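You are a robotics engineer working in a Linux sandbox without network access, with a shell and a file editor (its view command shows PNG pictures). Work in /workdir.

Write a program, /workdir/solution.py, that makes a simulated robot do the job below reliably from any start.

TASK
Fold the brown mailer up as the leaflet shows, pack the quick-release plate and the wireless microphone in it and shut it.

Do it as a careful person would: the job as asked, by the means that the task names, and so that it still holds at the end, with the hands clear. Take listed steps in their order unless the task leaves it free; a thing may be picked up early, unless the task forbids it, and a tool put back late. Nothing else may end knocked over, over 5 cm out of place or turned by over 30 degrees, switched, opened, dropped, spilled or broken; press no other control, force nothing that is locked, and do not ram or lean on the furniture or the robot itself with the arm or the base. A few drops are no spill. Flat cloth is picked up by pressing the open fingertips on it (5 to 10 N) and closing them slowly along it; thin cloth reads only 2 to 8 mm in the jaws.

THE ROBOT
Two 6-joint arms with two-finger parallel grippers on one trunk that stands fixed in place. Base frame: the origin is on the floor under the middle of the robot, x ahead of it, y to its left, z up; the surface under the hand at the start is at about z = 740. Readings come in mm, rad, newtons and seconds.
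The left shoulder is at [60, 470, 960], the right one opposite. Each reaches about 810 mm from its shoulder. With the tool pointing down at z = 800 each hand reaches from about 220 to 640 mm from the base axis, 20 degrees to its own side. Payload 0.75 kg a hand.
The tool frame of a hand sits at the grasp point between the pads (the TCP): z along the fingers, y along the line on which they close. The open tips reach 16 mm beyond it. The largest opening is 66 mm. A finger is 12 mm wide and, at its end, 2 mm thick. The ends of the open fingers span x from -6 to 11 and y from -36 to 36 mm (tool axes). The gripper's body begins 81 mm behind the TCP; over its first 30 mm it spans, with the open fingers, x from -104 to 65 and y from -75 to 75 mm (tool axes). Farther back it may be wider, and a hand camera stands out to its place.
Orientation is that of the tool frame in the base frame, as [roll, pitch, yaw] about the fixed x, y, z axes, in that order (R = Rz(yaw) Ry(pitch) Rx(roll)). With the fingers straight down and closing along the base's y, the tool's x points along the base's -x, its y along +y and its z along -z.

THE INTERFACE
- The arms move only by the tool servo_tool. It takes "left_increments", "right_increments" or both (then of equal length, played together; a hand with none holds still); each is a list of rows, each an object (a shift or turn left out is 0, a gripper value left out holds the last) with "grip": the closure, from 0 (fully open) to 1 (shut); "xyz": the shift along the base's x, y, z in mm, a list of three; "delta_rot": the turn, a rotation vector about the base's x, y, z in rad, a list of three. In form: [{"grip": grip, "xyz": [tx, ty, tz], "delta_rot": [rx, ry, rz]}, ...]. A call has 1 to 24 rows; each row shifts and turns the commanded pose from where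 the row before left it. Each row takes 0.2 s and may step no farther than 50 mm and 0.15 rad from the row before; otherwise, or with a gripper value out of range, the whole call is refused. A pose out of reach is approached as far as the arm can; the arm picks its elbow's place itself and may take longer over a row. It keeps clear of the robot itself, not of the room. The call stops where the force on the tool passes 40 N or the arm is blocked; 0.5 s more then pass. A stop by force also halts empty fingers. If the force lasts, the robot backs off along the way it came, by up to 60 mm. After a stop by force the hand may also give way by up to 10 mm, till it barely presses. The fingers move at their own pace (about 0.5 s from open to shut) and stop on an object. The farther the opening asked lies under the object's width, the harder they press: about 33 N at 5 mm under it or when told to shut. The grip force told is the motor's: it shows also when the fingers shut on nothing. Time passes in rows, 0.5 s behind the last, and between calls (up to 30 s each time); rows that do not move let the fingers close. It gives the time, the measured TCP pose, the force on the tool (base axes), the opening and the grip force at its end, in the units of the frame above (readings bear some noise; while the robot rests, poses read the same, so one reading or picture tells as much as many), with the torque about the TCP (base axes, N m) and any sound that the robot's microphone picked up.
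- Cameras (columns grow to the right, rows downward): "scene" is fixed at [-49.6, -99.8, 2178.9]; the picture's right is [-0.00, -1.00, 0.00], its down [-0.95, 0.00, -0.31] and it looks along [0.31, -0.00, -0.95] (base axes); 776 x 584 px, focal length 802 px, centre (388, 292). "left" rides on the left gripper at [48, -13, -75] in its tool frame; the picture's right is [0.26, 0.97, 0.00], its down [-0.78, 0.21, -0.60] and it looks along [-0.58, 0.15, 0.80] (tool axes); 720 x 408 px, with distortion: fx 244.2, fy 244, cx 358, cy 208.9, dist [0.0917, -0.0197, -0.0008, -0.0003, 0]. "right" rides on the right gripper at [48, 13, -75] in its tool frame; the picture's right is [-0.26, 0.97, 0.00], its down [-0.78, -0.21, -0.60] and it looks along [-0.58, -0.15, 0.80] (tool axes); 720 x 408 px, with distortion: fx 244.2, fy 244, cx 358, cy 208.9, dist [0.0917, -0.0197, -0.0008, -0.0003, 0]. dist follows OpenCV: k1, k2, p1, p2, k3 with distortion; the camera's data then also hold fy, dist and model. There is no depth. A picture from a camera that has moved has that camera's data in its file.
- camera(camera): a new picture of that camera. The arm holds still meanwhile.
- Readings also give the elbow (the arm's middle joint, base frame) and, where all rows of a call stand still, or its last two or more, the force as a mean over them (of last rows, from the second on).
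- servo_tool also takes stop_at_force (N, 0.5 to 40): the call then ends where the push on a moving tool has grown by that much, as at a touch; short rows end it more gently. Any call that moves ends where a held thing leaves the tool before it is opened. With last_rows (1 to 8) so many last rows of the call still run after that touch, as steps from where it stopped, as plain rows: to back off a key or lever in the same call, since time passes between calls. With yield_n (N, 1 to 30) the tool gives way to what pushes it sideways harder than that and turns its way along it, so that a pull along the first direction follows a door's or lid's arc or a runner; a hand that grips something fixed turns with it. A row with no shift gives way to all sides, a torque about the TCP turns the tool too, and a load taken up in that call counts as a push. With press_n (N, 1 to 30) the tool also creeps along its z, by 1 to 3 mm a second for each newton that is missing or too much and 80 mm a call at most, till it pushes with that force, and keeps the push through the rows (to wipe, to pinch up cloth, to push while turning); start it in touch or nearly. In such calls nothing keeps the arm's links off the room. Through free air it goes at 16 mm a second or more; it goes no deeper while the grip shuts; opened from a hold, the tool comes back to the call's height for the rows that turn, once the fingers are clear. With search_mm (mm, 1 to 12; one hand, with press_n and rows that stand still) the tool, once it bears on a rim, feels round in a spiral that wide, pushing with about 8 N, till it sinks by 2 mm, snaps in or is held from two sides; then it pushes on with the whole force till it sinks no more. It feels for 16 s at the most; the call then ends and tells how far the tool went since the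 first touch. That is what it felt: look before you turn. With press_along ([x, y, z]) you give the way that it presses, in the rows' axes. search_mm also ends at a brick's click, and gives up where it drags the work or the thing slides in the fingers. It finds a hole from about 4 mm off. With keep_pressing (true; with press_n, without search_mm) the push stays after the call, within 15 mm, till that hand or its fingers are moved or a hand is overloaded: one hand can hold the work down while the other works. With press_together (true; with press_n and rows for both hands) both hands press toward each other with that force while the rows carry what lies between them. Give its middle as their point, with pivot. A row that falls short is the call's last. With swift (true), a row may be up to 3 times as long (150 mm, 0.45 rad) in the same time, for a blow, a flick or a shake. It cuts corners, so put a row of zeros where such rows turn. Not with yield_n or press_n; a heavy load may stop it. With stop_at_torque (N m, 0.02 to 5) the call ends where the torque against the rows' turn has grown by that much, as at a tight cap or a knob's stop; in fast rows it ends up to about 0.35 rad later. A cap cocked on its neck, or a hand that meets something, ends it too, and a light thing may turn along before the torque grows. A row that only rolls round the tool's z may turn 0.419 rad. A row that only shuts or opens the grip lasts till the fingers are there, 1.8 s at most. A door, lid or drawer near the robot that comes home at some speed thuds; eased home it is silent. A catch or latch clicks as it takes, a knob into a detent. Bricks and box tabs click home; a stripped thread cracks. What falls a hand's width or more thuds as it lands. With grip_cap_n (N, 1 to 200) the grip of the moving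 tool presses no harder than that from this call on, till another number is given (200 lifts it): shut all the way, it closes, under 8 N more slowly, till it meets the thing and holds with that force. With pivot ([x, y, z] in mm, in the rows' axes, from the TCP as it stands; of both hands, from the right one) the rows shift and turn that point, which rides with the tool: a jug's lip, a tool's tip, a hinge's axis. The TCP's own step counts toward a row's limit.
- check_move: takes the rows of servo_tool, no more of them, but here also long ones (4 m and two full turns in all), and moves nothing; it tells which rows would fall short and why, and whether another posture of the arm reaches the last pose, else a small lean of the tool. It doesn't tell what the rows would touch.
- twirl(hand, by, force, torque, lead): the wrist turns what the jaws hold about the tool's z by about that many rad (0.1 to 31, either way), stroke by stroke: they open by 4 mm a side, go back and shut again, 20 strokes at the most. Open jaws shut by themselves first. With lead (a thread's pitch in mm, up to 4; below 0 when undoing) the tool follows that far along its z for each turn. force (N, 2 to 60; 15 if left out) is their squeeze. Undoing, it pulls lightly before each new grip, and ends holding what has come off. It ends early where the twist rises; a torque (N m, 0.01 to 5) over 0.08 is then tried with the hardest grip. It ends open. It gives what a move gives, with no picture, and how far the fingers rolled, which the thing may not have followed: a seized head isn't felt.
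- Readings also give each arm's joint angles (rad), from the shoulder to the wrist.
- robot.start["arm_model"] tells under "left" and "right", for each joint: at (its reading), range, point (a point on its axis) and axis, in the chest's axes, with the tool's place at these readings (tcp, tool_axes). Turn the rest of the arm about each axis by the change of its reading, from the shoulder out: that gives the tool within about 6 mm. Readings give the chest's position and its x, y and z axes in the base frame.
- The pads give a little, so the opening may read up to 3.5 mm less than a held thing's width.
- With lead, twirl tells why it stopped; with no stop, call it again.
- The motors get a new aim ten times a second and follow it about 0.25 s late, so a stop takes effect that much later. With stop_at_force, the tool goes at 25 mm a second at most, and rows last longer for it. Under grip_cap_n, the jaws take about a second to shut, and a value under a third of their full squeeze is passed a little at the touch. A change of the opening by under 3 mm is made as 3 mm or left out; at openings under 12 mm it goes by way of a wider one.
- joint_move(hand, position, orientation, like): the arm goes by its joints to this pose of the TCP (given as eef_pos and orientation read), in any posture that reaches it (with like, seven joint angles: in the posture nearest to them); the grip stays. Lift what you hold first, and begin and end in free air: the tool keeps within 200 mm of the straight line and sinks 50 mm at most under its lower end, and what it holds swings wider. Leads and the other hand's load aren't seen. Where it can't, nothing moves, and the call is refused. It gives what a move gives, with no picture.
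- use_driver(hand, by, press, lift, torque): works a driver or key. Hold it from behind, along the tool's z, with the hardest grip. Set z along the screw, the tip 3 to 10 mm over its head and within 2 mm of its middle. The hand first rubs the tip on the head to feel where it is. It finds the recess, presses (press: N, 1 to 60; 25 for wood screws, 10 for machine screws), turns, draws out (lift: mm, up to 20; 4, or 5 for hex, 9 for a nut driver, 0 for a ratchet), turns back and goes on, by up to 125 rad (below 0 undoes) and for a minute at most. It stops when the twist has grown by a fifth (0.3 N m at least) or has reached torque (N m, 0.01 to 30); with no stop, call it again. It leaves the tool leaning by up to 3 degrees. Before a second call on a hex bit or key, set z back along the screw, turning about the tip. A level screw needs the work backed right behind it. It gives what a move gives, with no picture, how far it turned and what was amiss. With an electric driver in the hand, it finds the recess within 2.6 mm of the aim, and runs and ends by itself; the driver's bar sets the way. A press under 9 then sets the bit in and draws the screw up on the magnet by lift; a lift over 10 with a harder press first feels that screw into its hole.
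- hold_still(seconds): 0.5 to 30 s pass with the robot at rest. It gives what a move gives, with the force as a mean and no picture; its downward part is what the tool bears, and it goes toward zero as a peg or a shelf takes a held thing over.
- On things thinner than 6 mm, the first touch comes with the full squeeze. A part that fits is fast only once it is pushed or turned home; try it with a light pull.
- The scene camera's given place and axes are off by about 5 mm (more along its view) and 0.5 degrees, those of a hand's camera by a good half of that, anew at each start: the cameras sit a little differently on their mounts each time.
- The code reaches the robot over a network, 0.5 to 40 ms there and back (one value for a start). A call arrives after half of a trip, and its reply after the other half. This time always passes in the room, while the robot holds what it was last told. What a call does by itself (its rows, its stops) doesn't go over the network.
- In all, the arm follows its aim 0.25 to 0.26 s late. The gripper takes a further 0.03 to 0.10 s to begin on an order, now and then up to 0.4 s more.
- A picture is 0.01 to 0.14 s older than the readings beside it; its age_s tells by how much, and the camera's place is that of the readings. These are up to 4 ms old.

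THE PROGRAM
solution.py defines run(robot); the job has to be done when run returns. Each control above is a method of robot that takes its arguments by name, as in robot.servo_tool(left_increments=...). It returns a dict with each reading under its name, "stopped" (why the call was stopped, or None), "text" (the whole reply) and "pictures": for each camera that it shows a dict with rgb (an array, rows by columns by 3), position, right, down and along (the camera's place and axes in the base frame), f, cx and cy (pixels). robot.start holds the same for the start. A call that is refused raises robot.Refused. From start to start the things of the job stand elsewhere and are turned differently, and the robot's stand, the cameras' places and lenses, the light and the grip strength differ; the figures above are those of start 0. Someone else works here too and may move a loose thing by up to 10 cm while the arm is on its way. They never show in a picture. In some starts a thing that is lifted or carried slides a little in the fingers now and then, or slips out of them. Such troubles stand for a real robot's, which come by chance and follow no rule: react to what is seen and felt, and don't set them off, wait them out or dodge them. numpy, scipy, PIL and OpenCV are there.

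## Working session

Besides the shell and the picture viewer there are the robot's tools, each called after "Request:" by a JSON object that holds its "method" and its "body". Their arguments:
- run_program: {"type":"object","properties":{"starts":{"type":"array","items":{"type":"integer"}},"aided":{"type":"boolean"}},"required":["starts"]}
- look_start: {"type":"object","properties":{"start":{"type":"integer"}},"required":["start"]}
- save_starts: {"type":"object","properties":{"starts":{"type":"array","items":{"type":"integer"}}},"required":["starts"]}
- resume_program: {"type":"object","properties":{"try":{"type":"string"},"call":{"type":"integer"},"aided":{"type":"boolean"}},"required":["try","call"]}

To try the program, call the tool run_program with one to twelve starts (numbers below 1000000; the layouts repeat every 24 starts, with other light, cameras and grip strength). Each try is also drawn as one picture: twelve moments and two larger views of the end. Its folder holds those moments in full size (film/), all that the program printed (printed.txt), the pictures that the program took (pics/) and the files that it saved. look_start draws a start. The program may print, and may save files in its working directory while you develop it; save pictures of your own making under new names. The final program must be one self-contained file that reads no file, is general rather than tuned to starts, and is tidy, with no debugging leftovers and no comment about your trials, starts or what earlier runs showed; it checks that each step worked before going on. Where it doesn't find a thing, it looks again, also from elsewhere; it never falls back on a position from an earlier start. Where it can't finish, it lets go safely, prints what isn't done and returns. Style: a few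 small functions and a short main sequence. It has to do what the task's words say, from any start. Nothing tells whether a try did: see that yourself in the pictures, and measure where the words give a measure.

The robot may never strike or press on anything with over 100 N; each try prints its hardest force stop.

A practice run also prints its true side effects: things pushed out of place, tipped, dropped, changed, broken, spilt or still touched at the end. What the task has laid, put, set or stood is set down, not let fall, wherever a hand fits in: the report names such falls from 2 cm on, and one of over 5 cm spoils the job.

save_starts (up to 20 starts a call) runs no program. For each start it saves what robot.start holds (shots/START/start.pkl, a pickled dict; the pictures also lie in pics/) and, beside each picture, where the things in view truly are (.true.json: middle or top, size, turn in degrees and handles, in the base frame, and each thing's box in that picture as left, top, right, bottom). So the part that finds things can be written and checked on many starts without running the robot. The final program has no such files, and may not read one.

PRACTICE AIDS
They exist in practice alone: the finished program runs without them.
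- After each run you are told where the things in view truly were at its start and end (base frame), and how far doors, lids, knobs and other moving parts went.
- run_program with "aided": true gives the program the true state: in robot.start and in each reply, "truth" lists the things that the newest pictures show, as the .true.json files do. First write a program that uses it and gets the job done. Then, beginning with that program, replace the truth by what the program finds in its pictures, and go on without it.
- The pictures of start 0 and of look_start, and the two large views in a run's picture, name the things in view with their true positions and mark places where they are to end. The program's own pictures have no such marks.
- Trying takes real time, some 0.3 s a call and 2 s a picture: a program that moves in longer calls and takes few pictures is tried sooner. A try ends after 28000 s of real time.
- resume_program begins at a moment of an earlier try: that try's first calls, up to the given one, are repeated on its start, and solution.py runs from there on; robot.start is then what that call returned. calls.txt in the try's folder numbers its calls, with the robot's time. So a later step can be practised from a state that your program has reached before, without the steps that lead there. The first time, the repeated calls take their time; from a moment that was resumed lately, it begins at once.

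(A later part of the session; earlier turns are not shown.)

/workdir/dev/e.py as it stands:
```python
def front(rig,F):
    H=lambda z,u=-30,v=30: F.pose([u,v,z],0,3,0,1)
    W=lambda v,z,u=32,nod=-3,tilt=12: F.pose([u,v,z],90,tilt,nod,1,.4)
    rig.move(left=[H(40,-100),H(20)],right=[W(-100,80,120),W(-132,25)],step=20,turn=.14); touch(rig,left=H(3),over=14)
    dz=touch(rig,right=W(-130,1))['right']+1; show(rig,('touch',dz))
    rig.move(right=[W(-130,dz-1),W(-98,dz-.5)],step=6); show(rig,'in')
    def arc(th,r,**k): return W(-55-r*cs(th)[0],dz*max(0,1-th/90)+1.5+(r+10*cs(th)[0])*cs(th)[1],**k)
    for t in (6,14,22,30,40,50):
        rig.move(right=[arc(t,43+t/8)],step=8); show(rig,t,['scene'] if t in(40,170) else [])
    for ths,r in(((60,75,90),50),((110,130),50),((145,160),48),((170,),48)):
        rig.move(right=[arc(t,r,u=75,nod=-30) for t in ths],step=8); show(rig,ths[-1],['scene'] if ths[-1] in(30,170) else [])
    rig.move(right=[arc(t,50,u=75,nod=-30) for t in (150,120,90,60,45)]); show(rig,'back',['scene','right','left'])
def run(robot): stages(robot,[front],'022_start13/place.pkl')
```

Request:
{"method": "resume_program", "body": {"try": "022_start13", "call": 7, "aided": true}}

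```text
start 13: the program ran to its end; ended at 35 s after 20 calls; force stops 0; side effects: return box is still touched; picture: runs/026_start13/film.png
truly, at the start (base frame, mm): brown mailer middle [287.0, -17.0, 741.0], turned -85.0 degrees; quick-release plate middle [507.0, 217.0, 748.0], turned 1.0 degrees; brown mailer inside top [291.0, -17.0, 743.0], turned -85.0 degrees; wireless microphone middle [451.0, -298.0, 749.0], turned 132.0 degrees; brown mailer left back ear middle [367.0, 113.0, 741.0], turned to 0.0 degrees (shut 90.0, open 0.0); brown mailer left lid wing middle [461.0, 110.0, 741.0], turned to 0.0 degrees (shut 90.0, open 0.0); brown mailer left wall top middle [272.0, 147.0, 741.0], turned to 0.0 degrees (shut 90.0, open 0.0); brown mailer left inner wall middle [269.0, 181.0, 741.0], turned to 0.0 degrees (shut 90.0, open 0.0); brown mailer left outer wall middle [275.0, 112.0, 741.0], turned to 0.0 degrees (shut 90.0, open 0.0); brown mailer back wall middle [380.0, -9.0, 741.0], turned to -0.0 degrees (shut 90.0, open 0.0); brown mailer lid middle [470.0, 0.0, 741.0], turned to -0.0 degrees (shut 90.0, open 0.0); brown mailer left front ear middle [184.0, 97.0, 741.0], turned to -0.0 degrees (shut 90.0, open 0.0); brown mailer tuck flap middle [558.0, 7.0, 741.0], turned to -0.0 degrees (shut 90.0, open 0.0); brown mailer right inner wall middle [305.0, -215.0, 741.0], turned to 0.0 degrees (shut 90.0, open 0.0); brown mailer right wall top middle [302.0, -181.0, 741.0], turned to 0.0 degrees (shut 90.0, open 0.0); brown mailer right outer wall middle [298.0, -147.0, 741.0], turned to 0.0 degrees (shut 90.0, open 0.0)
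truly, at the end (base frame, mm): brown mailer middle [416.0, -6.0, 741.0], turned -88.0 degrees; quick-release plate middle [507.0, 217.0, 748.0], turned 1.0 degrees; brown mailer inside top [420.0, -6.0, 743.0], turned -88.0 degrees; wireless microphone middle [451.0, -298.0, 749.0], turned 132.0 degrees; brown mailer back wall middle [509.0, -3.0, 741.0], turned to 0.0 degrees (shut 90.0, open 0.0); brown mailer right front ear middle [327.0, -131.0, 742.0], turned to 0.2 degrees (shut 90.0, open 0.0); brown mailer front wall middle [323.0, -8.0, 741.0], turned to 0.0 degrees (shut 90.0, open 0.0); brown mailer left outer wall middle [412.0, 124.0, 742.0], turned to 0.1 degrees (shut 90.0, open 0.0); brown mailer left back ear middle [504.0, 119.0, 742.0], turned to 0.3 degrees (shut 90.0, open 0.0); brown mailer right outer wall middle [419.0, -136.0, 742.0], turned to 0.2 degrees (shut 90.0, open 0.0); brown mailer left wall top middle [412.0, 159.0, 742.0], turned to 0.3 degrees (shut 90.0, open 0.0); brown mailer right wall top middle [420.0, -171.0, 742.0], turned to 0.4 degrees (shut 90.0, open 0.0); brown mailer left front ear middle [321.0, 114.0, 742.0], turned to 0.2 degrees (shut 90.0, open 0.0); brown mailer lid middle [600.0, -1.0, 742.0], turned to -0.0 degrees (shut 90.0, open 0.0); brown mailer right inner wall middle [421.0, -205.0, 742.0], turned to -0.0 degrees (shut 90.0, open 0.0); brown mailer right back ear middle [511.0, -126.0, 742.0], turned to 0.2 degrees (shut 90.0, open 0.0)
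truly, parts that move: brown mailer left back ear turns from 90 (shut) to 0 (open) degrees: 0 at the start, 0 to 0.3 on the way, 0.3 at the end; brown mailer left lid wing turns from 90 (shut) to 0 (open) degrees: 0 at the start, 0 to 0.1 on the way, 0.1 at the end; brown mailer left wall top turns from 90 (shut) to 0 (open) degrees: 0 at the start, 0 to 0.4 on the way, 0.3 at the end; brown mailer left inner wall turns from 90 (shut) to 0 (open) degrees: 0 at the start, 0 to 0 on the way, -0 at the end; brown mailer left outer wall turns from 90 (shut) to 0 (open) degrees: 0 at the start, 0 to 0.3 on the way, 0.1 at the end; brown mailer back wall turns from 90 (shut) to 0 (open) degrees: -0 at the start, -0 to -0 on the way, 0 at the end; brown mailer lid turns from 90 (shut) to 0 (open) degrees: -0 at the start, -0 to -0 on the way, -0 at the end; brown mailer left front ear turns from 90 (shut) to 0 (open) degrees: -0 at the start, -0 to 0.2 on the way, 0.2 at the end
('touch', np.float64(-0.5543404810017591)) [406.0, -6.0, 741.0] -89.0 0 |  | l[5,-4,13]F[-8,11,15] r[1,2,1]F[-3,-6,5]
in [411.0, -5.0, 741.0] -90.0 0 |  | l[9,-3,13]F[-4,8,13] r[-15,5,0]F[-20,-20,14]
6 [414.0, -5.0, 741.0] -89.0 0 | F1 | l[10,-3,13]F[-2,7,14] r[-12,4,-6]F[-3,8,-9]
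14 [415.0, -6.0, 741.0] -89.0 0 | F8 | l[11,-3,14]F[-2,8,12] r[-11,2,-7]F[-6,1,-8]
22 [416.0, -6.0, 741.0] -88.0 0 |  | l[11,-3,14]F[-3,8,13] r[0,1,0]F[-1,-3,-6]
30 [416.0, -6.0, 741.0] -88.0 0 |  | l[11,-3,14]F[-4,9,13] r[1,0,0]F[-2,-2,-7]
40 [416.0, -6.0, 741.0] -88.0 0 |  | l[11,-3,14]F[-4,9,14] r[1,1,1]F[-2,-2,-6]
50 [416.0, -6.0, 741.0] -88.0 0 |  | l[11,-3,14]F[-4,8,12] r[0,2,1]F[-2,-2,-7]
90 [416.0, -6.0, 741.0] -88.0 0 |  | l[11,-3,14]F[-3,7,13] r[1,0,-1]F[-8,-7,2]
130 [416.0, -6.0, 741.0] -88.0 0 |  | l[11,-3,14]F[-3,6,13] r[0,0,-1]F[-10,-7,4]
160 [416.0, -6.0, 741.0] -88.0 0 |  | l[11,-3,14]F[-2,6,13] r[1,1,-1]F[-8,-6,6]
170 [416.0, -6.0, 741.0] -88.0 0 |  | l[11,-3,14]F[-1,7,13] r[0,0,-1]F[-8,-6,4]
back [416.0, -6.0, 741.0] -88.0 0 |  | l[11,-3,14]F[-1,4,14] r[-1,-1,-2]F[2,0,2]
## front call 27 t 34.7
```

```bash
cd /workdir && ls -la . dev runs && cat mk.sh
```

```text
.:
total 312
drwxr-xr-x  8 agent agent   4096 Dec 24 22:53 .
drwxr-xr-x 22 root  root    4096 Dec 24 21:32 ..
-rw-r--r--  1 agent agent   2795 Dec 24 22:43 L.pkl
-rw-r--r--  1 agent agent 220626 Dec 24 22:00 S.pkl
drwxr-xr-x  2 agent agent   4096 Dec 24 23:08 dev
-rw-r--r--  1 agent agent    950 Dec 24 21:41 geo.py
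-rw-r--r--  1 agent agent   1023 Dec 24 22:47 maps.py
-rw-r--r--  1 agent agent     93 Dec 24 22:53 mk.sh
-rw-r--r--  1 agent agent    976 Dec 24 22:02 mkpar.py
-rw-r--r--  1 agent agent   2844 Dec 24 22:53 mock.py
drwxr-xr-x  2 agent agent   4096 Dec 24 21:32 pics
drwxr-xr-x 27 agent agent   4096 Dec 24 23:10 runs
drwxr-xr-x 26 agent agent   4096 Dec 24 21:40 shots
-rw-r--r--  1 agent agent  10996 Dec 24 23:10 solution.py
drwxr-xr-x  3 agent agent   4096 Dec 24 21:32 start0
-rw-r--r--  1 agent agent    769 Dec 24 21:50 t1.py
-rw-r--r--  1 agent agent   2755 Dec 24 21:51 t2.py
-rw-r--r--  1 agent agent   1314 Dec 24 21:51 t3.py
-rw-r--r--  1 agent agent   1130 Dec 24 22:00 t4.py
-rw-r--r--  1 agent agent   1298 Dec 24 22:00 t5.py
-rw-r--r--  1 agent agent    569 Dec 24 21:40 tr.py
drwxr-xr-x  2 agent agent   4096 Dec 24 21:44 v

dev:
total 60
drwxr-xr-x 2 agent agent 4096 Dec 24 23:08 .
drwxr-xr-x 8 agent agent 4096 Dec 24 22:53 ..
-rw-r--r-- 1 agent agent 1657 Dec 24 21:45 base.py
-rw-r--r-- 1 agent agent 1911 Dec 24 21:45 cal.py
-rw-r--r-- 1 agent agent  898 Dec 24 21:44 cam.py
-rw-r--r-- 1 agent agent 3301 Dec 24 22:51 ctl.py
-rw-r--r-- 1 agent agent 3983 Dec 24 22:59 dbg.py
-rw-r--r-- 1 agent agent 1010 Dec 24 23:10 e.py
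-rw-r--r-- 1 agent agent 1058 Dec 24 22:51 e_front.py
-rw-r--r-- 1 agent agent 3074 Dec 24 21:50 fit.py
-rw-r--r-- 1 agent agent 1578 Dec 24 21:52 flat.py
-rw-r--r-- 1 agent agent 1013 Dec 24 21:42 kin.py
-rw-r--r-- 1 agent agent  405 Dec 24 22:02 par13.py
-rw-r--r-- 1 agent agent  836 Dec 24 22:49 shape.py
-rw-r--r-- 1 agent agent  640 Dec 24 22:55 steps.py

runs:
total 108
drwxr-xr-x 27 agent agent 4096 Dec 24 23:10 .
drwxr-xr-x  8 agent agent 4096 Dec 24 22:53 ..
drwxr-xr-x  4 agent agent 4096 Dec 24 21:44 003_start3
drwxr-xr-x  4 agent agent 4096 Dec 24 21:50 004_start13
drwxr-xr-x  4 agent agent 4096 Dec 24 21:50 004_start5
drwxr-xr-x  4 agent agent 4096 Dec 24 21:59 005_start13
drwxr-xr-x  4 agent agent 4096 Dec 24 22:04 006_start13
drwxr-xr-x  4 agent agent 4096 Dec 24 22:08 007_start13
drwxr-xr-x  4 agent agent 4096 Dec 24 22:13 008_start13
drwxr-xr-x  4 agent agent 4096 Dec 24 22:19 009_start13
drwxr-xr-x  4 agent agent 4096 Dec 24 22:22 010_start13
drwxr-xr-x  4 agent agent 4096 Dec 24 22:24 011_start13
drwxr-xr-x  4 agent agent 4096 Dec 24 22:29 012_start13
drwxr-xr-x  4 agent agent 4096 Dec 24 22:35 013_start13
drwxr-xr-x  4 agent agent 4096 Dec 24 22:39 014_start13
drwxr-xr-x  4 agent agent 4096 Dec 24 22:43 015_start13
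drwxr-xr-x  4 agent agent 4096 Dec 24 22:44 016_start13
drwxr-xr-x  4 agent agent 4096 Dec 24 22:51 017_start13
drwxr-xr-x  4 agent agent 4096 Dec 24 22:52 018_start13
drwxr-xr-x  4 agent agent 4096 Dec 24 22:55 019_start13
drwxr-xr-x  4 agent agent 4096 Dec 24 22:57 020_start13
drwxr-xr-x  4 agent agent 4096 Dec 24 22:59 021_start13
drwxr-xr-x  4 agent agent 4096 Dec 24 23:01 022_start13
drwxr-xr-x  4 agent agent 4096 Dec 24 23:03 023_start13
drwxr-xr-x  4 agent agent 4096 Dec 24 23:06 024_start13
drwxr-xr-x  4 agent agent 4096 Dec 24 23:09 025_start13
drwxr-xr-x  4 agent agent 4096 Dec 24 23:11 026_start13
cat dev/base.py dev/ctl.py dev/dbg.py dev/par${1:-13}.py dev/steps.py dev/e.py > solution.py
```

```bash
cd /workdir && wc -l dev/*.py && cat dev/base.py dev/ctl.py dev/dbg.py
```

```text
   35 dev/base.py
   34 dev/cal.py
   16 dev/cam.py
   55 dev/ctl.py
   61 dev/dbg.py
   13 dev/e.py
   14 dev/e_front.py
   49 dev/fit.py
   23 dev/flat.py
   21 dev/kin.py
    4 dev/par13.py
   13 dev/shape.py
   12 dev/steps.py
  350 total
import numpy as np, pickle, time, cv2
from scipy.spatial.transform import Rotation as Rot
HANDS=('left','right'); SIDE={'left':1,'right':-1}
def unit(v):
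    v=np.array(v,float); return v/np.linalg.norm(v)
def rot(v): return cv2.Rodrigues(np.array(v,float))[0]
def rotvec(R): return Rot.from_matrix(R).as_rotvec()
def pose(r,h): return np.array(r[h+'_eef_pos']), Rot.from_euler('xyz',r[h+'_orientation']).as_matrix()
def joints(r,h): return np.array(r[h+'_joint angles'])[[0,1,3,4,5,6]]
def tool(z,y):
    z=unit(z); y=np.array(y,float); y=unit(y-z*(y@z))
    return np.c_[np.cross(y,z),y,z]
class Kin:
    def __init__(s,m,chest=np.array([0,0,960.])):
        k=[0,1,3,4,5,6]
        s.at=np.array(m['at'])[k]; s.ax=np.array(m['axis'])[k]; s.pt=np.array(m['point'])[k]+chest
        s.ax/=np.linalg.norm(s.ax,axis=1)[:,None]
        s.rng=np.array(m['range'])[k]; s.tcp=np.array(m['tcp'])+chest
        s.R=Rot.from_matrix(np.array(m['tool_axes']).T).as_matrix()
    def fk(s,q):
        R=np.eye(3); t=np.zeros(3); P=[];A=[]
        for i in range(6):
            P.append(R@s.pt[i]+t); A.append(R@s.ax[i])
            Ri=rot(s.ax[i]*(q[i]-s.at[i]))
            t=R@(s.pt[i]-Ri@s.pt[i])+t; R=R@Ri
        return R@s.tcp+t,R@s.R,np.array(P),np.array(A)
    def ik(s,p,R,q):
        q=np.array(q,float)
        for _ in range(60):
            p0,R0,P,A=s.fk(q); e=np.r_[p-p0,200*rotvec(R@R0.T)]
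            if np.abs(e).max()<.02: break
            J=np.r_[np.cross(A,p0-P).T,200*A.T]
            dq=np.linalg.solve(J.T@J+25*np.eye(6),J.T@e); dq*=min(1,.4/np.abs(dq).max())
            q=np.clip(q+dq,s.rng[:,0],s.rng[:,1])
        return q,np.abs(e).max()
def gravity(P,A,R):
    parts=[(.8,(P[1]+P[2])/2,1),(.35,(P[2]+P[3])/2,2),(.4,(P[3]+P[4])/2,3),(.1,(P[4]+P[5])/2,4),(.85,P[4]+R[:,2]*110-R[:,0]*15,5)]
    t=np.zeros(6)
    for m,c,j in parts:
        t[:j+1]+=np.einsum('ij,ij->i',A[:j+1],np.cross(c-P[:j+1],[0,0,-9.81e-3*m]))
    return t
class Arm:
    def __init__(s,h,start):
        s.h=h; s.K=Kin(start['arm_model'][h]); s.par=np.zeros(15)
        s.cmd=pose(start,h); s.q=joints(start,h); s.way=np.zeros(6); s.grip=0.
        s.mid=np.array([0,2.8,1.4,0,0,0]); s.half=np.array([3.7,2.6,3.2,3.5,5,3.5])
    def true(s,q):
        p,R,P,A=s.K.fk(q); g=gravity(P,A,R)
        p,R,P,A=s.K.fk(q+s.par[:6]+np.r_[0,s.par[6:10]*g[1:5],0])
        B=rot(np.r_[s.par[13:15],0]); return B@(p-P[1])+P[1]+s.par[10:13],B@R
    def solve(s,p,R,q):
        pn,Rn=p,R
        for _ in range(3):
            q,e=s.K.ik(pn,Rn,q); pt,Rt=s.true(q); p0,R0=s.K.fk(q)[:2]; pn=p0+p-pt; Rn=R@Rt.T@R0
        return s.K.ik(pn,Rn,q)[0],np.linalg.norm(p-pt)
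    def lead(s,q,way):
        p,R,P,A=s.K.fk(q); g=gravity(P,A,R); k=np.array([1,g[1],g[2],1,1,1])
        return (way*s.half-s.mid)*k/1000
class Rig:
    def __init__(s,robot):
        s.robot=robot; s.r=robot.start; s.arm={h:Arm(h,robot.start) for h in HANDS}; s.goal={}; s.log=[]
        for h in HANDS: s.goal[h]=s.now(h)
    def reading(s,h): return s.arm[h].K.ik(*pose(s.r,h),joints(s.r,h))[0]
    def now(s,h): return s.arm[h].true(s.reading(h))
    def jump(s,h,p,R,like=None):
        a=s.arm[h]; q,e=a.solve(np.array(p,float),R,a.q if like is None else like); pn,Rn=a.K.fk(q)[:2]
        s.r=s.robot.joint_move(hand=h,position=pn.tolist(),orientation=Rot.from_matrix(Rn).as_euler('xyz').tolist(),like=np.insert(q,2,0).tolist())
        a.way=np.sign(q-a.q); a.q=q; a.cmd=(pn,Rn); s.goal[h]=(np.array(p,float),R)
    def move(s,step=12,turn=.1,**paths):
        """paths[h]: list of (p,R,grip); all lists have the same length"""
        rows={h:[] for h in paths}
        for k in range(len(next(iter(paths.values())))):
            n=1
            for h,w in paths.items():
                p0,R0=s.goal[h]; n=max(n,int(np.ceil(max(np.linalg.norm(w[k][0]-p0)/step,np.linalg.norm(rotvec(w[k][1]@R0.T))/turn))))
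            for h,w in paths.items():
                a=s.arm[h]; p0,R0=s.goal[h]; p1,R1,g=w[k]; wv=rotvec(R1@R0.T)
                for t in np.arange(1,n+1)/n:
                    q,e=a.solve(p0+t*(p1-p0),rot(t*wv)@R0,a.q)
                    if e>1 or abs(q[4])<.12: print('IK',h,round(e,1),q.round(2))
                    a.way=np.clip(a.way+(q-a.q)/.002,-1,1); a.q=q
                    pc,Rc=a.K.fk(q+a.lead(q,a.way))[:2]
                    d=pc-a.cmd[0]; d*=min(1,49/(np.linalg.norm(d)+1e-9)); r=rotvec(Rc@a.cmd[1].T); r*=min(1,.149/(np.linalg.norm(r)+1e-9))
                    a.cmd=(a.cmd[0]+d,rot(r)@a.cmd[1]); rows[h].append(dict(xyz=d.tolist(),delta_rot=r.tolist(),grip=float(a.grip+t*(g-a.grip))))
                s.goal[h]=(np.array(p1,float),R1); a.grip=g
        N=len(next(iter(rows.values())))
        for i in range(0,N,24):
            s.r=s.robot.servo_tool(**{h+'_increments':v[i:i+24] for h,v in rows.items()})
            odd=[k for k in s.r if 'reach' in k]
            if s.r['stopped'] or odd: print('STOP',s.r['stopped'],[(k,s.r[k]) for k in odd]); raise SystemExit
ORDER=['front wall','back wall','left front ear','left back ear','right front ear','right back ear','left outer wall','left wall top','left inner wall','right outer wall','right wall top','right inner wall','lid','left lid wing','right lid wing','tuck flap']
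SHORT='F B lfe lbe rfe rbe lo lt li ro rt ri L lw rw T'.split()
def truths(rig): return {t['name'].replace('brown mailer','').strip():t for t in rig.r.get('truth',[])}
def show(rig,tag,pics=()):
    for c in pics: rig.r={**rig.r,**{k:v for k,v in rig.robot.camera(camera=c).items() if k in('truth',)}}
    T=truths(rig); b=T.get('',{})
    a=' '.join(f"{s}{T[n]['now']:.0f}" for s,n in zip(SHORT,ORDER) if n in T and abs(T[n]['now'])>.5)
    e=' '.join(f"{h[0]}{np.round(rig.now(h)[0]-rig.goal[h][0]).astype(int).tolist()}F{np.round(rig.r[h+'_ft_force']).astype(int).tolist()}".replace(' ','') for h in HANDS)
    snd=[str(v) for k,v in rig.r.items() if 'sound' in k or 'heard' in k]
    print(tag,b.get('centre'),b.get('yaw'),b.get('tilt'),'|',a,'|',e,*snd)
def dirn(az,el): az,el=np.radians([az,el]); return np.array([np.cos(az)*np.cos(el),np.sin(az)*np.cos(el),-np.sin(el)])
class Frame:
    def __init__(s,x,y,a): s.set(x,y,a)
    def set(s,x,y,a): s.R=rot([0,0,a]); s.O=np.array([x,y,740.]); s.a=a
    def at(s,tip,az,el,roll=0,grip=1,off=0):
        """roll 0: closing direction horizontal, camera below; 90: tool y up"""
        R=s.R@tool(dirn(az,el),dirn(az+90,0))@rot([0,0,np.radians(roll)])
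        return s.O+s.R@np.array(tip,float)-R@[3,off*33*(1-grip),16],R,grip
    def pose(s,tip,az,tilt=0,nod=0,dummy=1,grip=1):
        d=np.r_[cs(az),0]; l=np.r_[cs(az+90),0]
        R=s.R@rot(-np.radians(tilt)*l)@rot(-np.radians(nod)*d)@np.c_[-dummy*l,-dummy*d,[0,0,-1]]
        return s.O+s.R@np.array(tip,float)-R@[4,dummy*33*(1-grip),16],R,grip
    def update(s,rig,guess=None):
        T=truths(rig); A=[];B=[]
        ref={'':(0,0),'inside':(0,4)}; piv={'back wall':(0,61.5),'front wall':(0,-61.5),'left outer wall':(-98.2,0),'right outer wall':(98.2,0)}
        for k,v in piv.items():
            if k in T: A.append(complex(*v));B.append(complex(*T[k]['pivot'][:2]))
        if '' in T: A.append(0);B.append(complex(*T['']['centre'][:2]))
        if len(A)<2:
            if guess is not None: s.set(*guess)
            print('no update'); return
        A=np.array(A);B=np.array(B); r=np.sum((B-B.mean())*np.conj(A-A.mean())); r/=abs(r); c=B.mean()-r*A.mean()
        s.set(c.real,c.imag,np.angle(r))
class Counted:
    def __init__(s,robot): s.robot=robot; s.n=0; s.start=robot.start
    def __getattr__(s,k):
        f=getattr(s.robot,k)
        if k=='Refused': return f
        def g(**a): s.n+=1; return f(**a)
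        return g
def setup(robot):
    rig=Rig(Counted(robot))
    for h in HANDS: rig.arm[h].par=np.array(PAR[h]); rig.goal[h]=rig.now(h)
    return rig,Frame(*BLANK)
def stages(robot,steps,ck=None):
    if ck:
        D=pickle.load(open('/workdir/runs/'+ck,'rb')); rig=Rig.__new__(Rig); rig.robot=Counted(robot); rig.robot.n=D['n']; rig.r=robot.start; rig.goal=D['goal']; rig.arm={}
        for h in HANDS:
            rig.arm[h]=a=Arm.__new__(Arm); a.__dict__.update(D['arm'][h]); a.K=Kin.__new__(Kin); a.K.__dict__.update(D['K'][h])
        F=Frame(*D['F'])
        if type(robot).__name__=='Mock': robot.sync(rig)
    else: rig,F=setup(robot)
    for f in steps:
        f(rig,F); print('##',f.__name__,'call',rig.robot.n,'t',rig.r.get('time'))
        if not type(robot).__name__=='Mock': pickle.dump(dict(n=rig.robot.n,goal=rig.goal,F=(*F.O[:2],F.a),K={h:a.K.__dict__ for h,a in rig.arm.items()},arm={h:{k:v for k,v in a.__dict__.items() if k!='K'} for h,a in rig.arm.items()}),open(f.__name__+'.pkl','wb'))
def cs(a): return np.array([np.cos(np.radians(a)),np.sin(np.radians(a))])

def touch(rig,over=3,**poses):
    rig.move(**{h:[(p-[0,0,over],R,g)] for h,(p,R,g) in poses.items()},step=8)
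    return {h:(rig.now(h)[0]-poses[h][0])[2] for h in poses}
def blend(a,b,t): return a+(b-a)*t
```

View /workdir/start0/pics/000_scene.png

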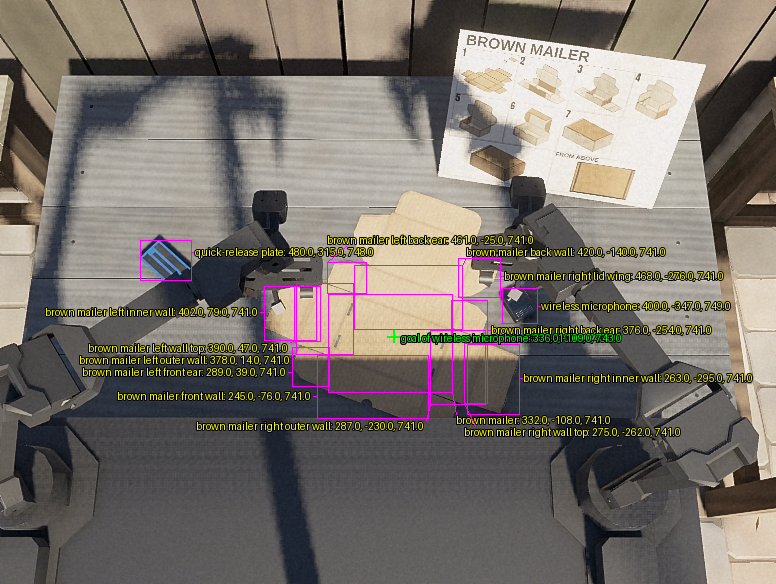

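```bash
cd /workdir && cat dev/e.py dev/e_front.py dev/steps.py dev/par13.py dev/flat.py dev/shape.py mock.py; ls v; ls runs/026_start13 runs/026_start13/film; cat runs/026_start13/printed.txt
```

```text
def front(rig,F):
    H=lambda z,u=-30,v=30: F.pose([u,v,z],0,3,0,1)
    W=lambda v,z,u=32,nod=-3,tilt=12: F.pose([u,v,z],90,tilt,nod,1,.4)
    rig.move(left=[H(40,-100),H(20)],right=[W(-100,80,120),W(-132,25)],step=20,turn=.14); touch(rig,left=H(3),over=14)
    dz=touch(rig,right=W(-130,1))['right']+1; show(rig,('touch',dz))
    rig.move(right=[W(-130,dz-1),W(-98,dz-.5)],step=6); show(rig,'in')
    def arc(th,r,**k): return W(-55-r*cs(th)[0],dz*max(0,1-th/90)+1.5+(r+10*cs(th)[0])*cs(th)[1],**k)
    for t in (6,14,22,30,40,50):
        rig.move(right=[arc(t,43+t/8)],step=8); show(rig,t,['scene'] if t in(40,170) else [])
    for ths,r in(((60,75,90),50),((110,130),50),((145,160),48),((170,),48)):
        rig.move(right=[arc(t,r,u=75,nod=-30) for t in ths],step=8); show(rig,ths[-1],['scene'] if ths[-1] in(30,170) else [])
    rig.move(right=[arc(t,50,u=75,nod=-30) for t in (150,120,90,60,45)]); show(rig,'back',['scene','right','left'])
def run(robot): stages(robot,[front],'022_start13/place.pkl')
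def run(robot):
    rig,F=setup(robot)
    H=lambda F,z,u=-35,v=25: F.at([u,v,z],90,92,0,0)
    rig.jump('right',*F.at([150,-60,150],180,50)[:2]); rig.jump('left',*H(F,120)[:2])
    rig.move(left=[H(F,25)],step=20); touch(rig,left=H(F,3),over=3); show(rig,'hold')
    G=Frame(365,0,-np.pi/2)
    rig.move(left=[H(G,0)],step=8,turn=.03); show(rig,'drag',['scene']); F.update(rig,(365,0,-np.pi/2)); print(F.O,F.a)
    W=lambda v,z,u=40,el=52: F.at([u,v,z],180,el)
    rig.move(right=[W(-133,60),W(-133,25)],step=20); dz=touch(rig,right=W(-133,4))['right']+4; show(rig,('touch',dz))
    rig.move(right=[W(-133,dz-1),W(-120,dz-.5)],step=4); show(rig,'in')
    def arc(th,r): return W(-61.5-r*cs(th)[0],dz*max(0,1-th/90)+1.5+r*cs(th)[1])
    for ths,r in(((5,12,20,30),57),((40,50,60),55),((75,90),52),((110,130),50),((145,160),48),((170,),48)):
        rig.move(right=[arc(t,r) for t in ths],step=8); show(rig,ths[-1],['scene'] if ths[-1] in(30,170) else [])
    rig.move(right=[arc(t,50) for t in (150,120,90,60,45)]); show(rig,'back',['scene','right','left'])
def place(rig,F,home=(400,0,-np.pi/2)):
    home=np.array(home)
    H=lambda F,z,s: F.at([-s*115,0,z],90-s*90,84,0,1)
    both=lambda F,z: {h:H(F,z,SIDE[h]) for h in HANDS}
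    go=lambda F,z,**k: rig.move(**k,**{h:[p] for h,p in both(F,z).items()})
    if rig.robot.n==0:
        for h in HANDS: rig.jump(h,*both(F,120)[h][:2])
    for i in range(3):
        go(F,20,step=20); touch(rig,over=5,**both(F,3))
        a=np.array([*F.O[:2],F.a]); G=Frame(*blend(a,home,1.15))
        go(G,-2,step=12,turn=.04); go(G,40); show(rig,'drag',['scene']); F.update(rig,home)
        if np.abs((np.array([*F.O[:2],F.a])-home)/[6,8,.04]).max()<1: break
# cam left [ 0.5 -3.8 -4.5]
# cam right [-2.7 -2.1 -1.3]
PAR= {'left': [-0.01914, 0.01077, -0.01947, 0.04748, -0.02551, -0.00228, -0.00046, 0.00429, 0.0068, -0.00254, -7.75781, -2.22537, 1.56112, 0.00163, -0.00408], 'right': [-0.00754, 0.02426, -0.0198, 0.01816, -0.02937, -0.02693, -0.00082, 0.0023, 0.01168, 0.00057, -8.99932, -0.00905, -0.2293, 0.00658, -0.00675]}
BLANK= [286.7187, -17.0704, -1.4804]
import numpy as np, cv2
HALF=[(0,301.7),(61,301.7),(69,300),(75.5,295.5),(79.8,289),(81.3,281),(81.3,244.5),(87.3,244.5),(87.5,237.3),(140.2,219),(140.2,176),(130,161.5),(120.5,150),(108.5,137),(98,130),(88,127),(88,124.5),(95,124),(128,120),(151.5,106),(151.5,68),(148.5,65.3),(148.5,63.5),(161,63.5),(161,59),(228,55),(228,45),(231,43),(231,23),(228,21),(228,0)]
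H2=[(u,-v) for u,v in HALF[17:-1]][::-1]+[(10,-124.3),(8.7,-119.3),(5,-115.6),(0,-114.3)]
R_=np.array(HALF+H2,float)
OUT=np.r_[R_,(R_*[-1,1])[::-1][1:-1]]   # clockwise seen from above
def samples(poly,step=6,minlen=8):
    P=[];N=[]
    for a,b in zip(poly,np.roll(poly,-1,0)):
        L=np.linalg.norm(b-a)
        if L<minlen: continue
        d=(b-a)/L; n=max(1,int((L-4)/step))
        for t in (np.arange(n)+.5)/n: P.append(a+d*(2+t*(L-4))); N.append([-d[1],d[0]])
    return np.array(P),np.array(N)
def blankpose(things):
    ref={'':(0,0),'back wall':(0,93.1),'front wall':(0,-92.9),'lid':(0,184.4),'tuck flap':(0,272.2)}
    for s,n in((-1,'left'),(1,'right')):
        for k,(u,v) in {'back ear':(122.4,91.8),'front ear':(122.4,-91.8),'inner wall':(199.2,0),'outer wall':(130,0),'wall top':(164.8,0),'lid wing':(110.7,185.4)}.items(): ref[n+' '+k]=(s*u,v)
    A=[];B=[]
    for t in things:
        k=t['name'].replace('brown mailer','').strip()
        if k in ref and 'mailer' in t['name']: A.append(complex(*ref[k]));B.append(complex(*t['centre'][:2]))
    A=np.array(A);B=np.array(B); r=np.sum((B-B.mean())*np.conj(A-A.mean())); r/=abs(r); c=B.mean()-r*A.mean()
    return c.real,c.imag,np.angle(r)
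import numpy as np
def boxes(h,g):
    o=33*(1-g); s=-13 if h=='left' else 13; B=[]
    for k in(-1,1):
        for a,b,x0,x1,y in((0,10,-3,11,5),(10,25,-8,14,11),(25,45,-13,18,19),(45,90,-22,23,26)): B.append((x0,x1,min(k*o,k*(o+y)),max(k*o,k*(o+y)),a,b))
    B+=[(-22,22,-75,75,90,122),(22,66,s-15,s+15,91,115),(-40,30,-35,35,120,165),(-65,-40,-20,20,130,150),(-110,-62,-25,25,112,165),(-35,35,-35,35,165,230)]
    B=np.array(B,float); return np.c_[B[:,0],B[:,2],16-B[:,5]],np.c_[B[:,1],B[:,3],16-B[:,4]]
def cloud(h,g):
    lo,hi=boxes(h,g); t=np.stack(np.meshgrid(*[np.linspace(0,1,5)]*3),-1).reshape(-1,3)
    return (lo[:,None]+t*(hi-lo)[:,None]).reshape(-1,3)
def dist(h,g,p,R,P):
    lo,hi=boxes(h,g); Q=((P-p)@R)[:,None]; d=np.maximum(lo-Q,Q-hi)
    return (np.linalg.norm(np.maximum(d,0),axis=2)+np.minimum(d.max(2),0)).min()
import sys,pickle,runpy,numpy as np
sys.path.insert(0,'dev')
from base import *
exec(open('dev/ctl.py').read().split('class Arm')[0])
import shape
class Mock:
    class Refused(Exception): pass
    def __init__(s,n):
        s.start=pickle.load(open(f'shots/{n}/start.pkl','rb')); s.K={h:Kin(s.start['arm_model'][h]) for h in HANDS}
        s.q={h:joints(s.start,h) for h in HANDS}; s.c={h:pose(s.start,h) for h in HANDS}; s.g={h:0 for h in HANDS}; s.t=0; s.n=0
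    def reply(s):
        r=dict(stopped=None,text='',time=s.t,pictures={}); s.n+=1
        for h in HANDS:
            p,R=s.K[h].fk(s.q[h])[:2]
            r.update({h+'_eef_pos':p,h+'_orientation':Rot.from_matrix(R).as_euler('xyz'),h+'_joint angles':np.insert(s.q[h],2,0),h+'_ft_force':np.zeros(3),h+'_width':66*(1-s.g[h])})
        return r
    def joint_move(s,hand,position,orientation,like):
        s.c[hand]=(np.array(position),Rot.from_euler('xyz',orientation).as_matrix()); s.q[hand],e=s.K[hand].ik(*s.c[hand],np.delete(like,2)); s.t+=2
        print('  jump',hand,s.q[hand].round(2),round(e,1),'wrist',s.K[hand].fk(s.q[hand])[2][4].round()); return s.reply()
    def servo_tool(s,**k):
        for i in range(max(len(v) for n,v in k.items() if 'incr' in n)):
            s.check()
            for h,row in [(h,k[h+'_increments'][i]) for h in HANDS if h+'_increments' in k]:
                p,R=s.c[h]; s.c[h]=(p+row.get('xyz',0),rot(row.get('delta_rot',[0,0,0]))@R); s.g[h]=row.get('grip',s.g[h])
                a=s.K[h]; q,e=a.ik(*s.c[h],s.q[h]); g=gravity(*a.fk(q)[2:],s.c[h][1]); s.q[h]=q+np.array([0,2.8*g[1],1.4*g[2],0,0,0])/1000
        s.t+=.5+.2*max(len(v) for n,v in k.items() if 'incr' in n); return s.reply()
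    def check(s):
        P={h:s.K[h].fk(s.q[h])[:2] for h in HANDS}; C={h:shape.cloud(h,s.g[h])@P[h][1].T+P[h][0] for h in HANDS}
        m=dict(hands=min(shape.dist(h,s.g[h],*P[h],C[o]) for h,o in(HANDS,HANDS[::-1])))
        for h in HANDS:
            c=C[h]; m['plat'+h[0]]=np.maximum(c[:,0]-176,c[:,2]-838).min(); m['low'+h[0]]=c[1000:,2].min()-740; m['J5'+h[0]]=abs(s.q[h][4])*50; m['elb'+h[0]]=s.q[h][2]*40
        s.low={k:min(v,s.low.get(k,999)) for k,v in m.items()}
    def show(s,rig,tag,*a,**k):
        w={k:round(v) for k,v in s.low.items() if v<20}; s.low={}
        if w: print(tag,w)
    low={}
    def camera(s,camera): s.n+=1; return dict(pictures={camera:s.start['pictures'][camera]},truth=[])
    def check_move(s,**k): return dict(text='')
    def sync(s,rig):
        for h,a in rig.arm.items(): s.c[h]=a.cmd; s.q[h]=a.q; s.g[h]=a.grip
        rig.r=s.reply()
    def hold_still(s,seconds): s.t+=seconds; return s.reply()
if __name__=='__main__':
    m=Mock(int(sys.argv[1]) if len(sys.argv)>1 else 13); G=runpy.run_path('solution.py'); G['run'].__globals__['show']=m.show; G['run'](m); print('time',round(m.t),'calls',m.n)
a.png
leaf.png
scenes0.png
scenes1.png
scenes2.png
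scenesb0.png
scenesb1.png
runs/026_start13:
calls.txt
film
film.png
front.pkl
pics
printed.txt
solution.py

runs/026_start13/film:
00_11s.png
01_11s.png
02_11s.png
03_16s.png
04_22s.png
05_24s.png
06_24s.png
07_29s.png
08_31s.png
09_35s.png
10_35s.png
11_35s.png
('touch', np.float64(-0.5543404810017591)) [406.0, -6.0, 741.0] -89.0 0 |  | l[5,-4,13]F[-8,11,15] r[1,2,1]F[-3,-6,5]
in [411.0, -5.0, 741.0] -90.0 0 |  | l[9,-3,13]F[-4,8,13] r[-15,5,0]F[-20,-20,14]
6 [414.0, -5.0, 741.0] -89.0 0 | F1 | l[10,-3,13]F[-2,7,14] r[-12,4,-6]F[-3,8,-9]
14 [415.0, -6.0, 741.0] -89.0 0 | F8 | l[11,-3,14]F[-2,8,12] r[-11,2,-7]F[-6,1,-8]
22 [416.0, -6.0, 741.0] -88.0 0 |  | l[11,-3,14]F[-3,8,13] r[0,1,0]F[-1,-3,-6]
30 [416.0, -6.0, 741.0] -88.0 0 |  | l[11,-3,14]F[-4,9,13] r[1,0,0]F[-2,-2,-7]
40 [416.0, -6.0, 741.0] -88.0 0 |  | l[11,-3,14]F[-4,9,14] r[1,1,1]F[-2,-2,-6]
50 [416.0, -6.0, 741.0] -88.0 0 |  | l[11,-3,14]F[-4,8,12] r[0,2,1]F[-2,-2,-7]
90 [416.0, -6.0, 741.0] -88.0 0 |  | l[11,-3,14]F[-3,7,13] r[1,0,-1]F[-8,-7,2]
130 [416.0, -6.0, 741.0] -88.0 0 |  | l[11,-3,14]F[-3,6,13] r[0,0,-1]F[-10,-7,4]
160 [416.0, -6.0, 741.0] -88.0 0 |  | l[11,-3,14]F[-2,6,13] r[1,1,-1]F[-8,-6,6]
170 [416.0, -6.0, 741.0] -88.0 0 |  | l[11,-3,14]F[-1,7,13] r[0,0,-1]F[-8,-6,4]
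back [416.0, -6.0, 741.0] -88.0 0 |  | l[11,-3,14]F[-1,4,14] r[-1,-1,-2]F[2,0,2]
## front call 27 t 34.7
```

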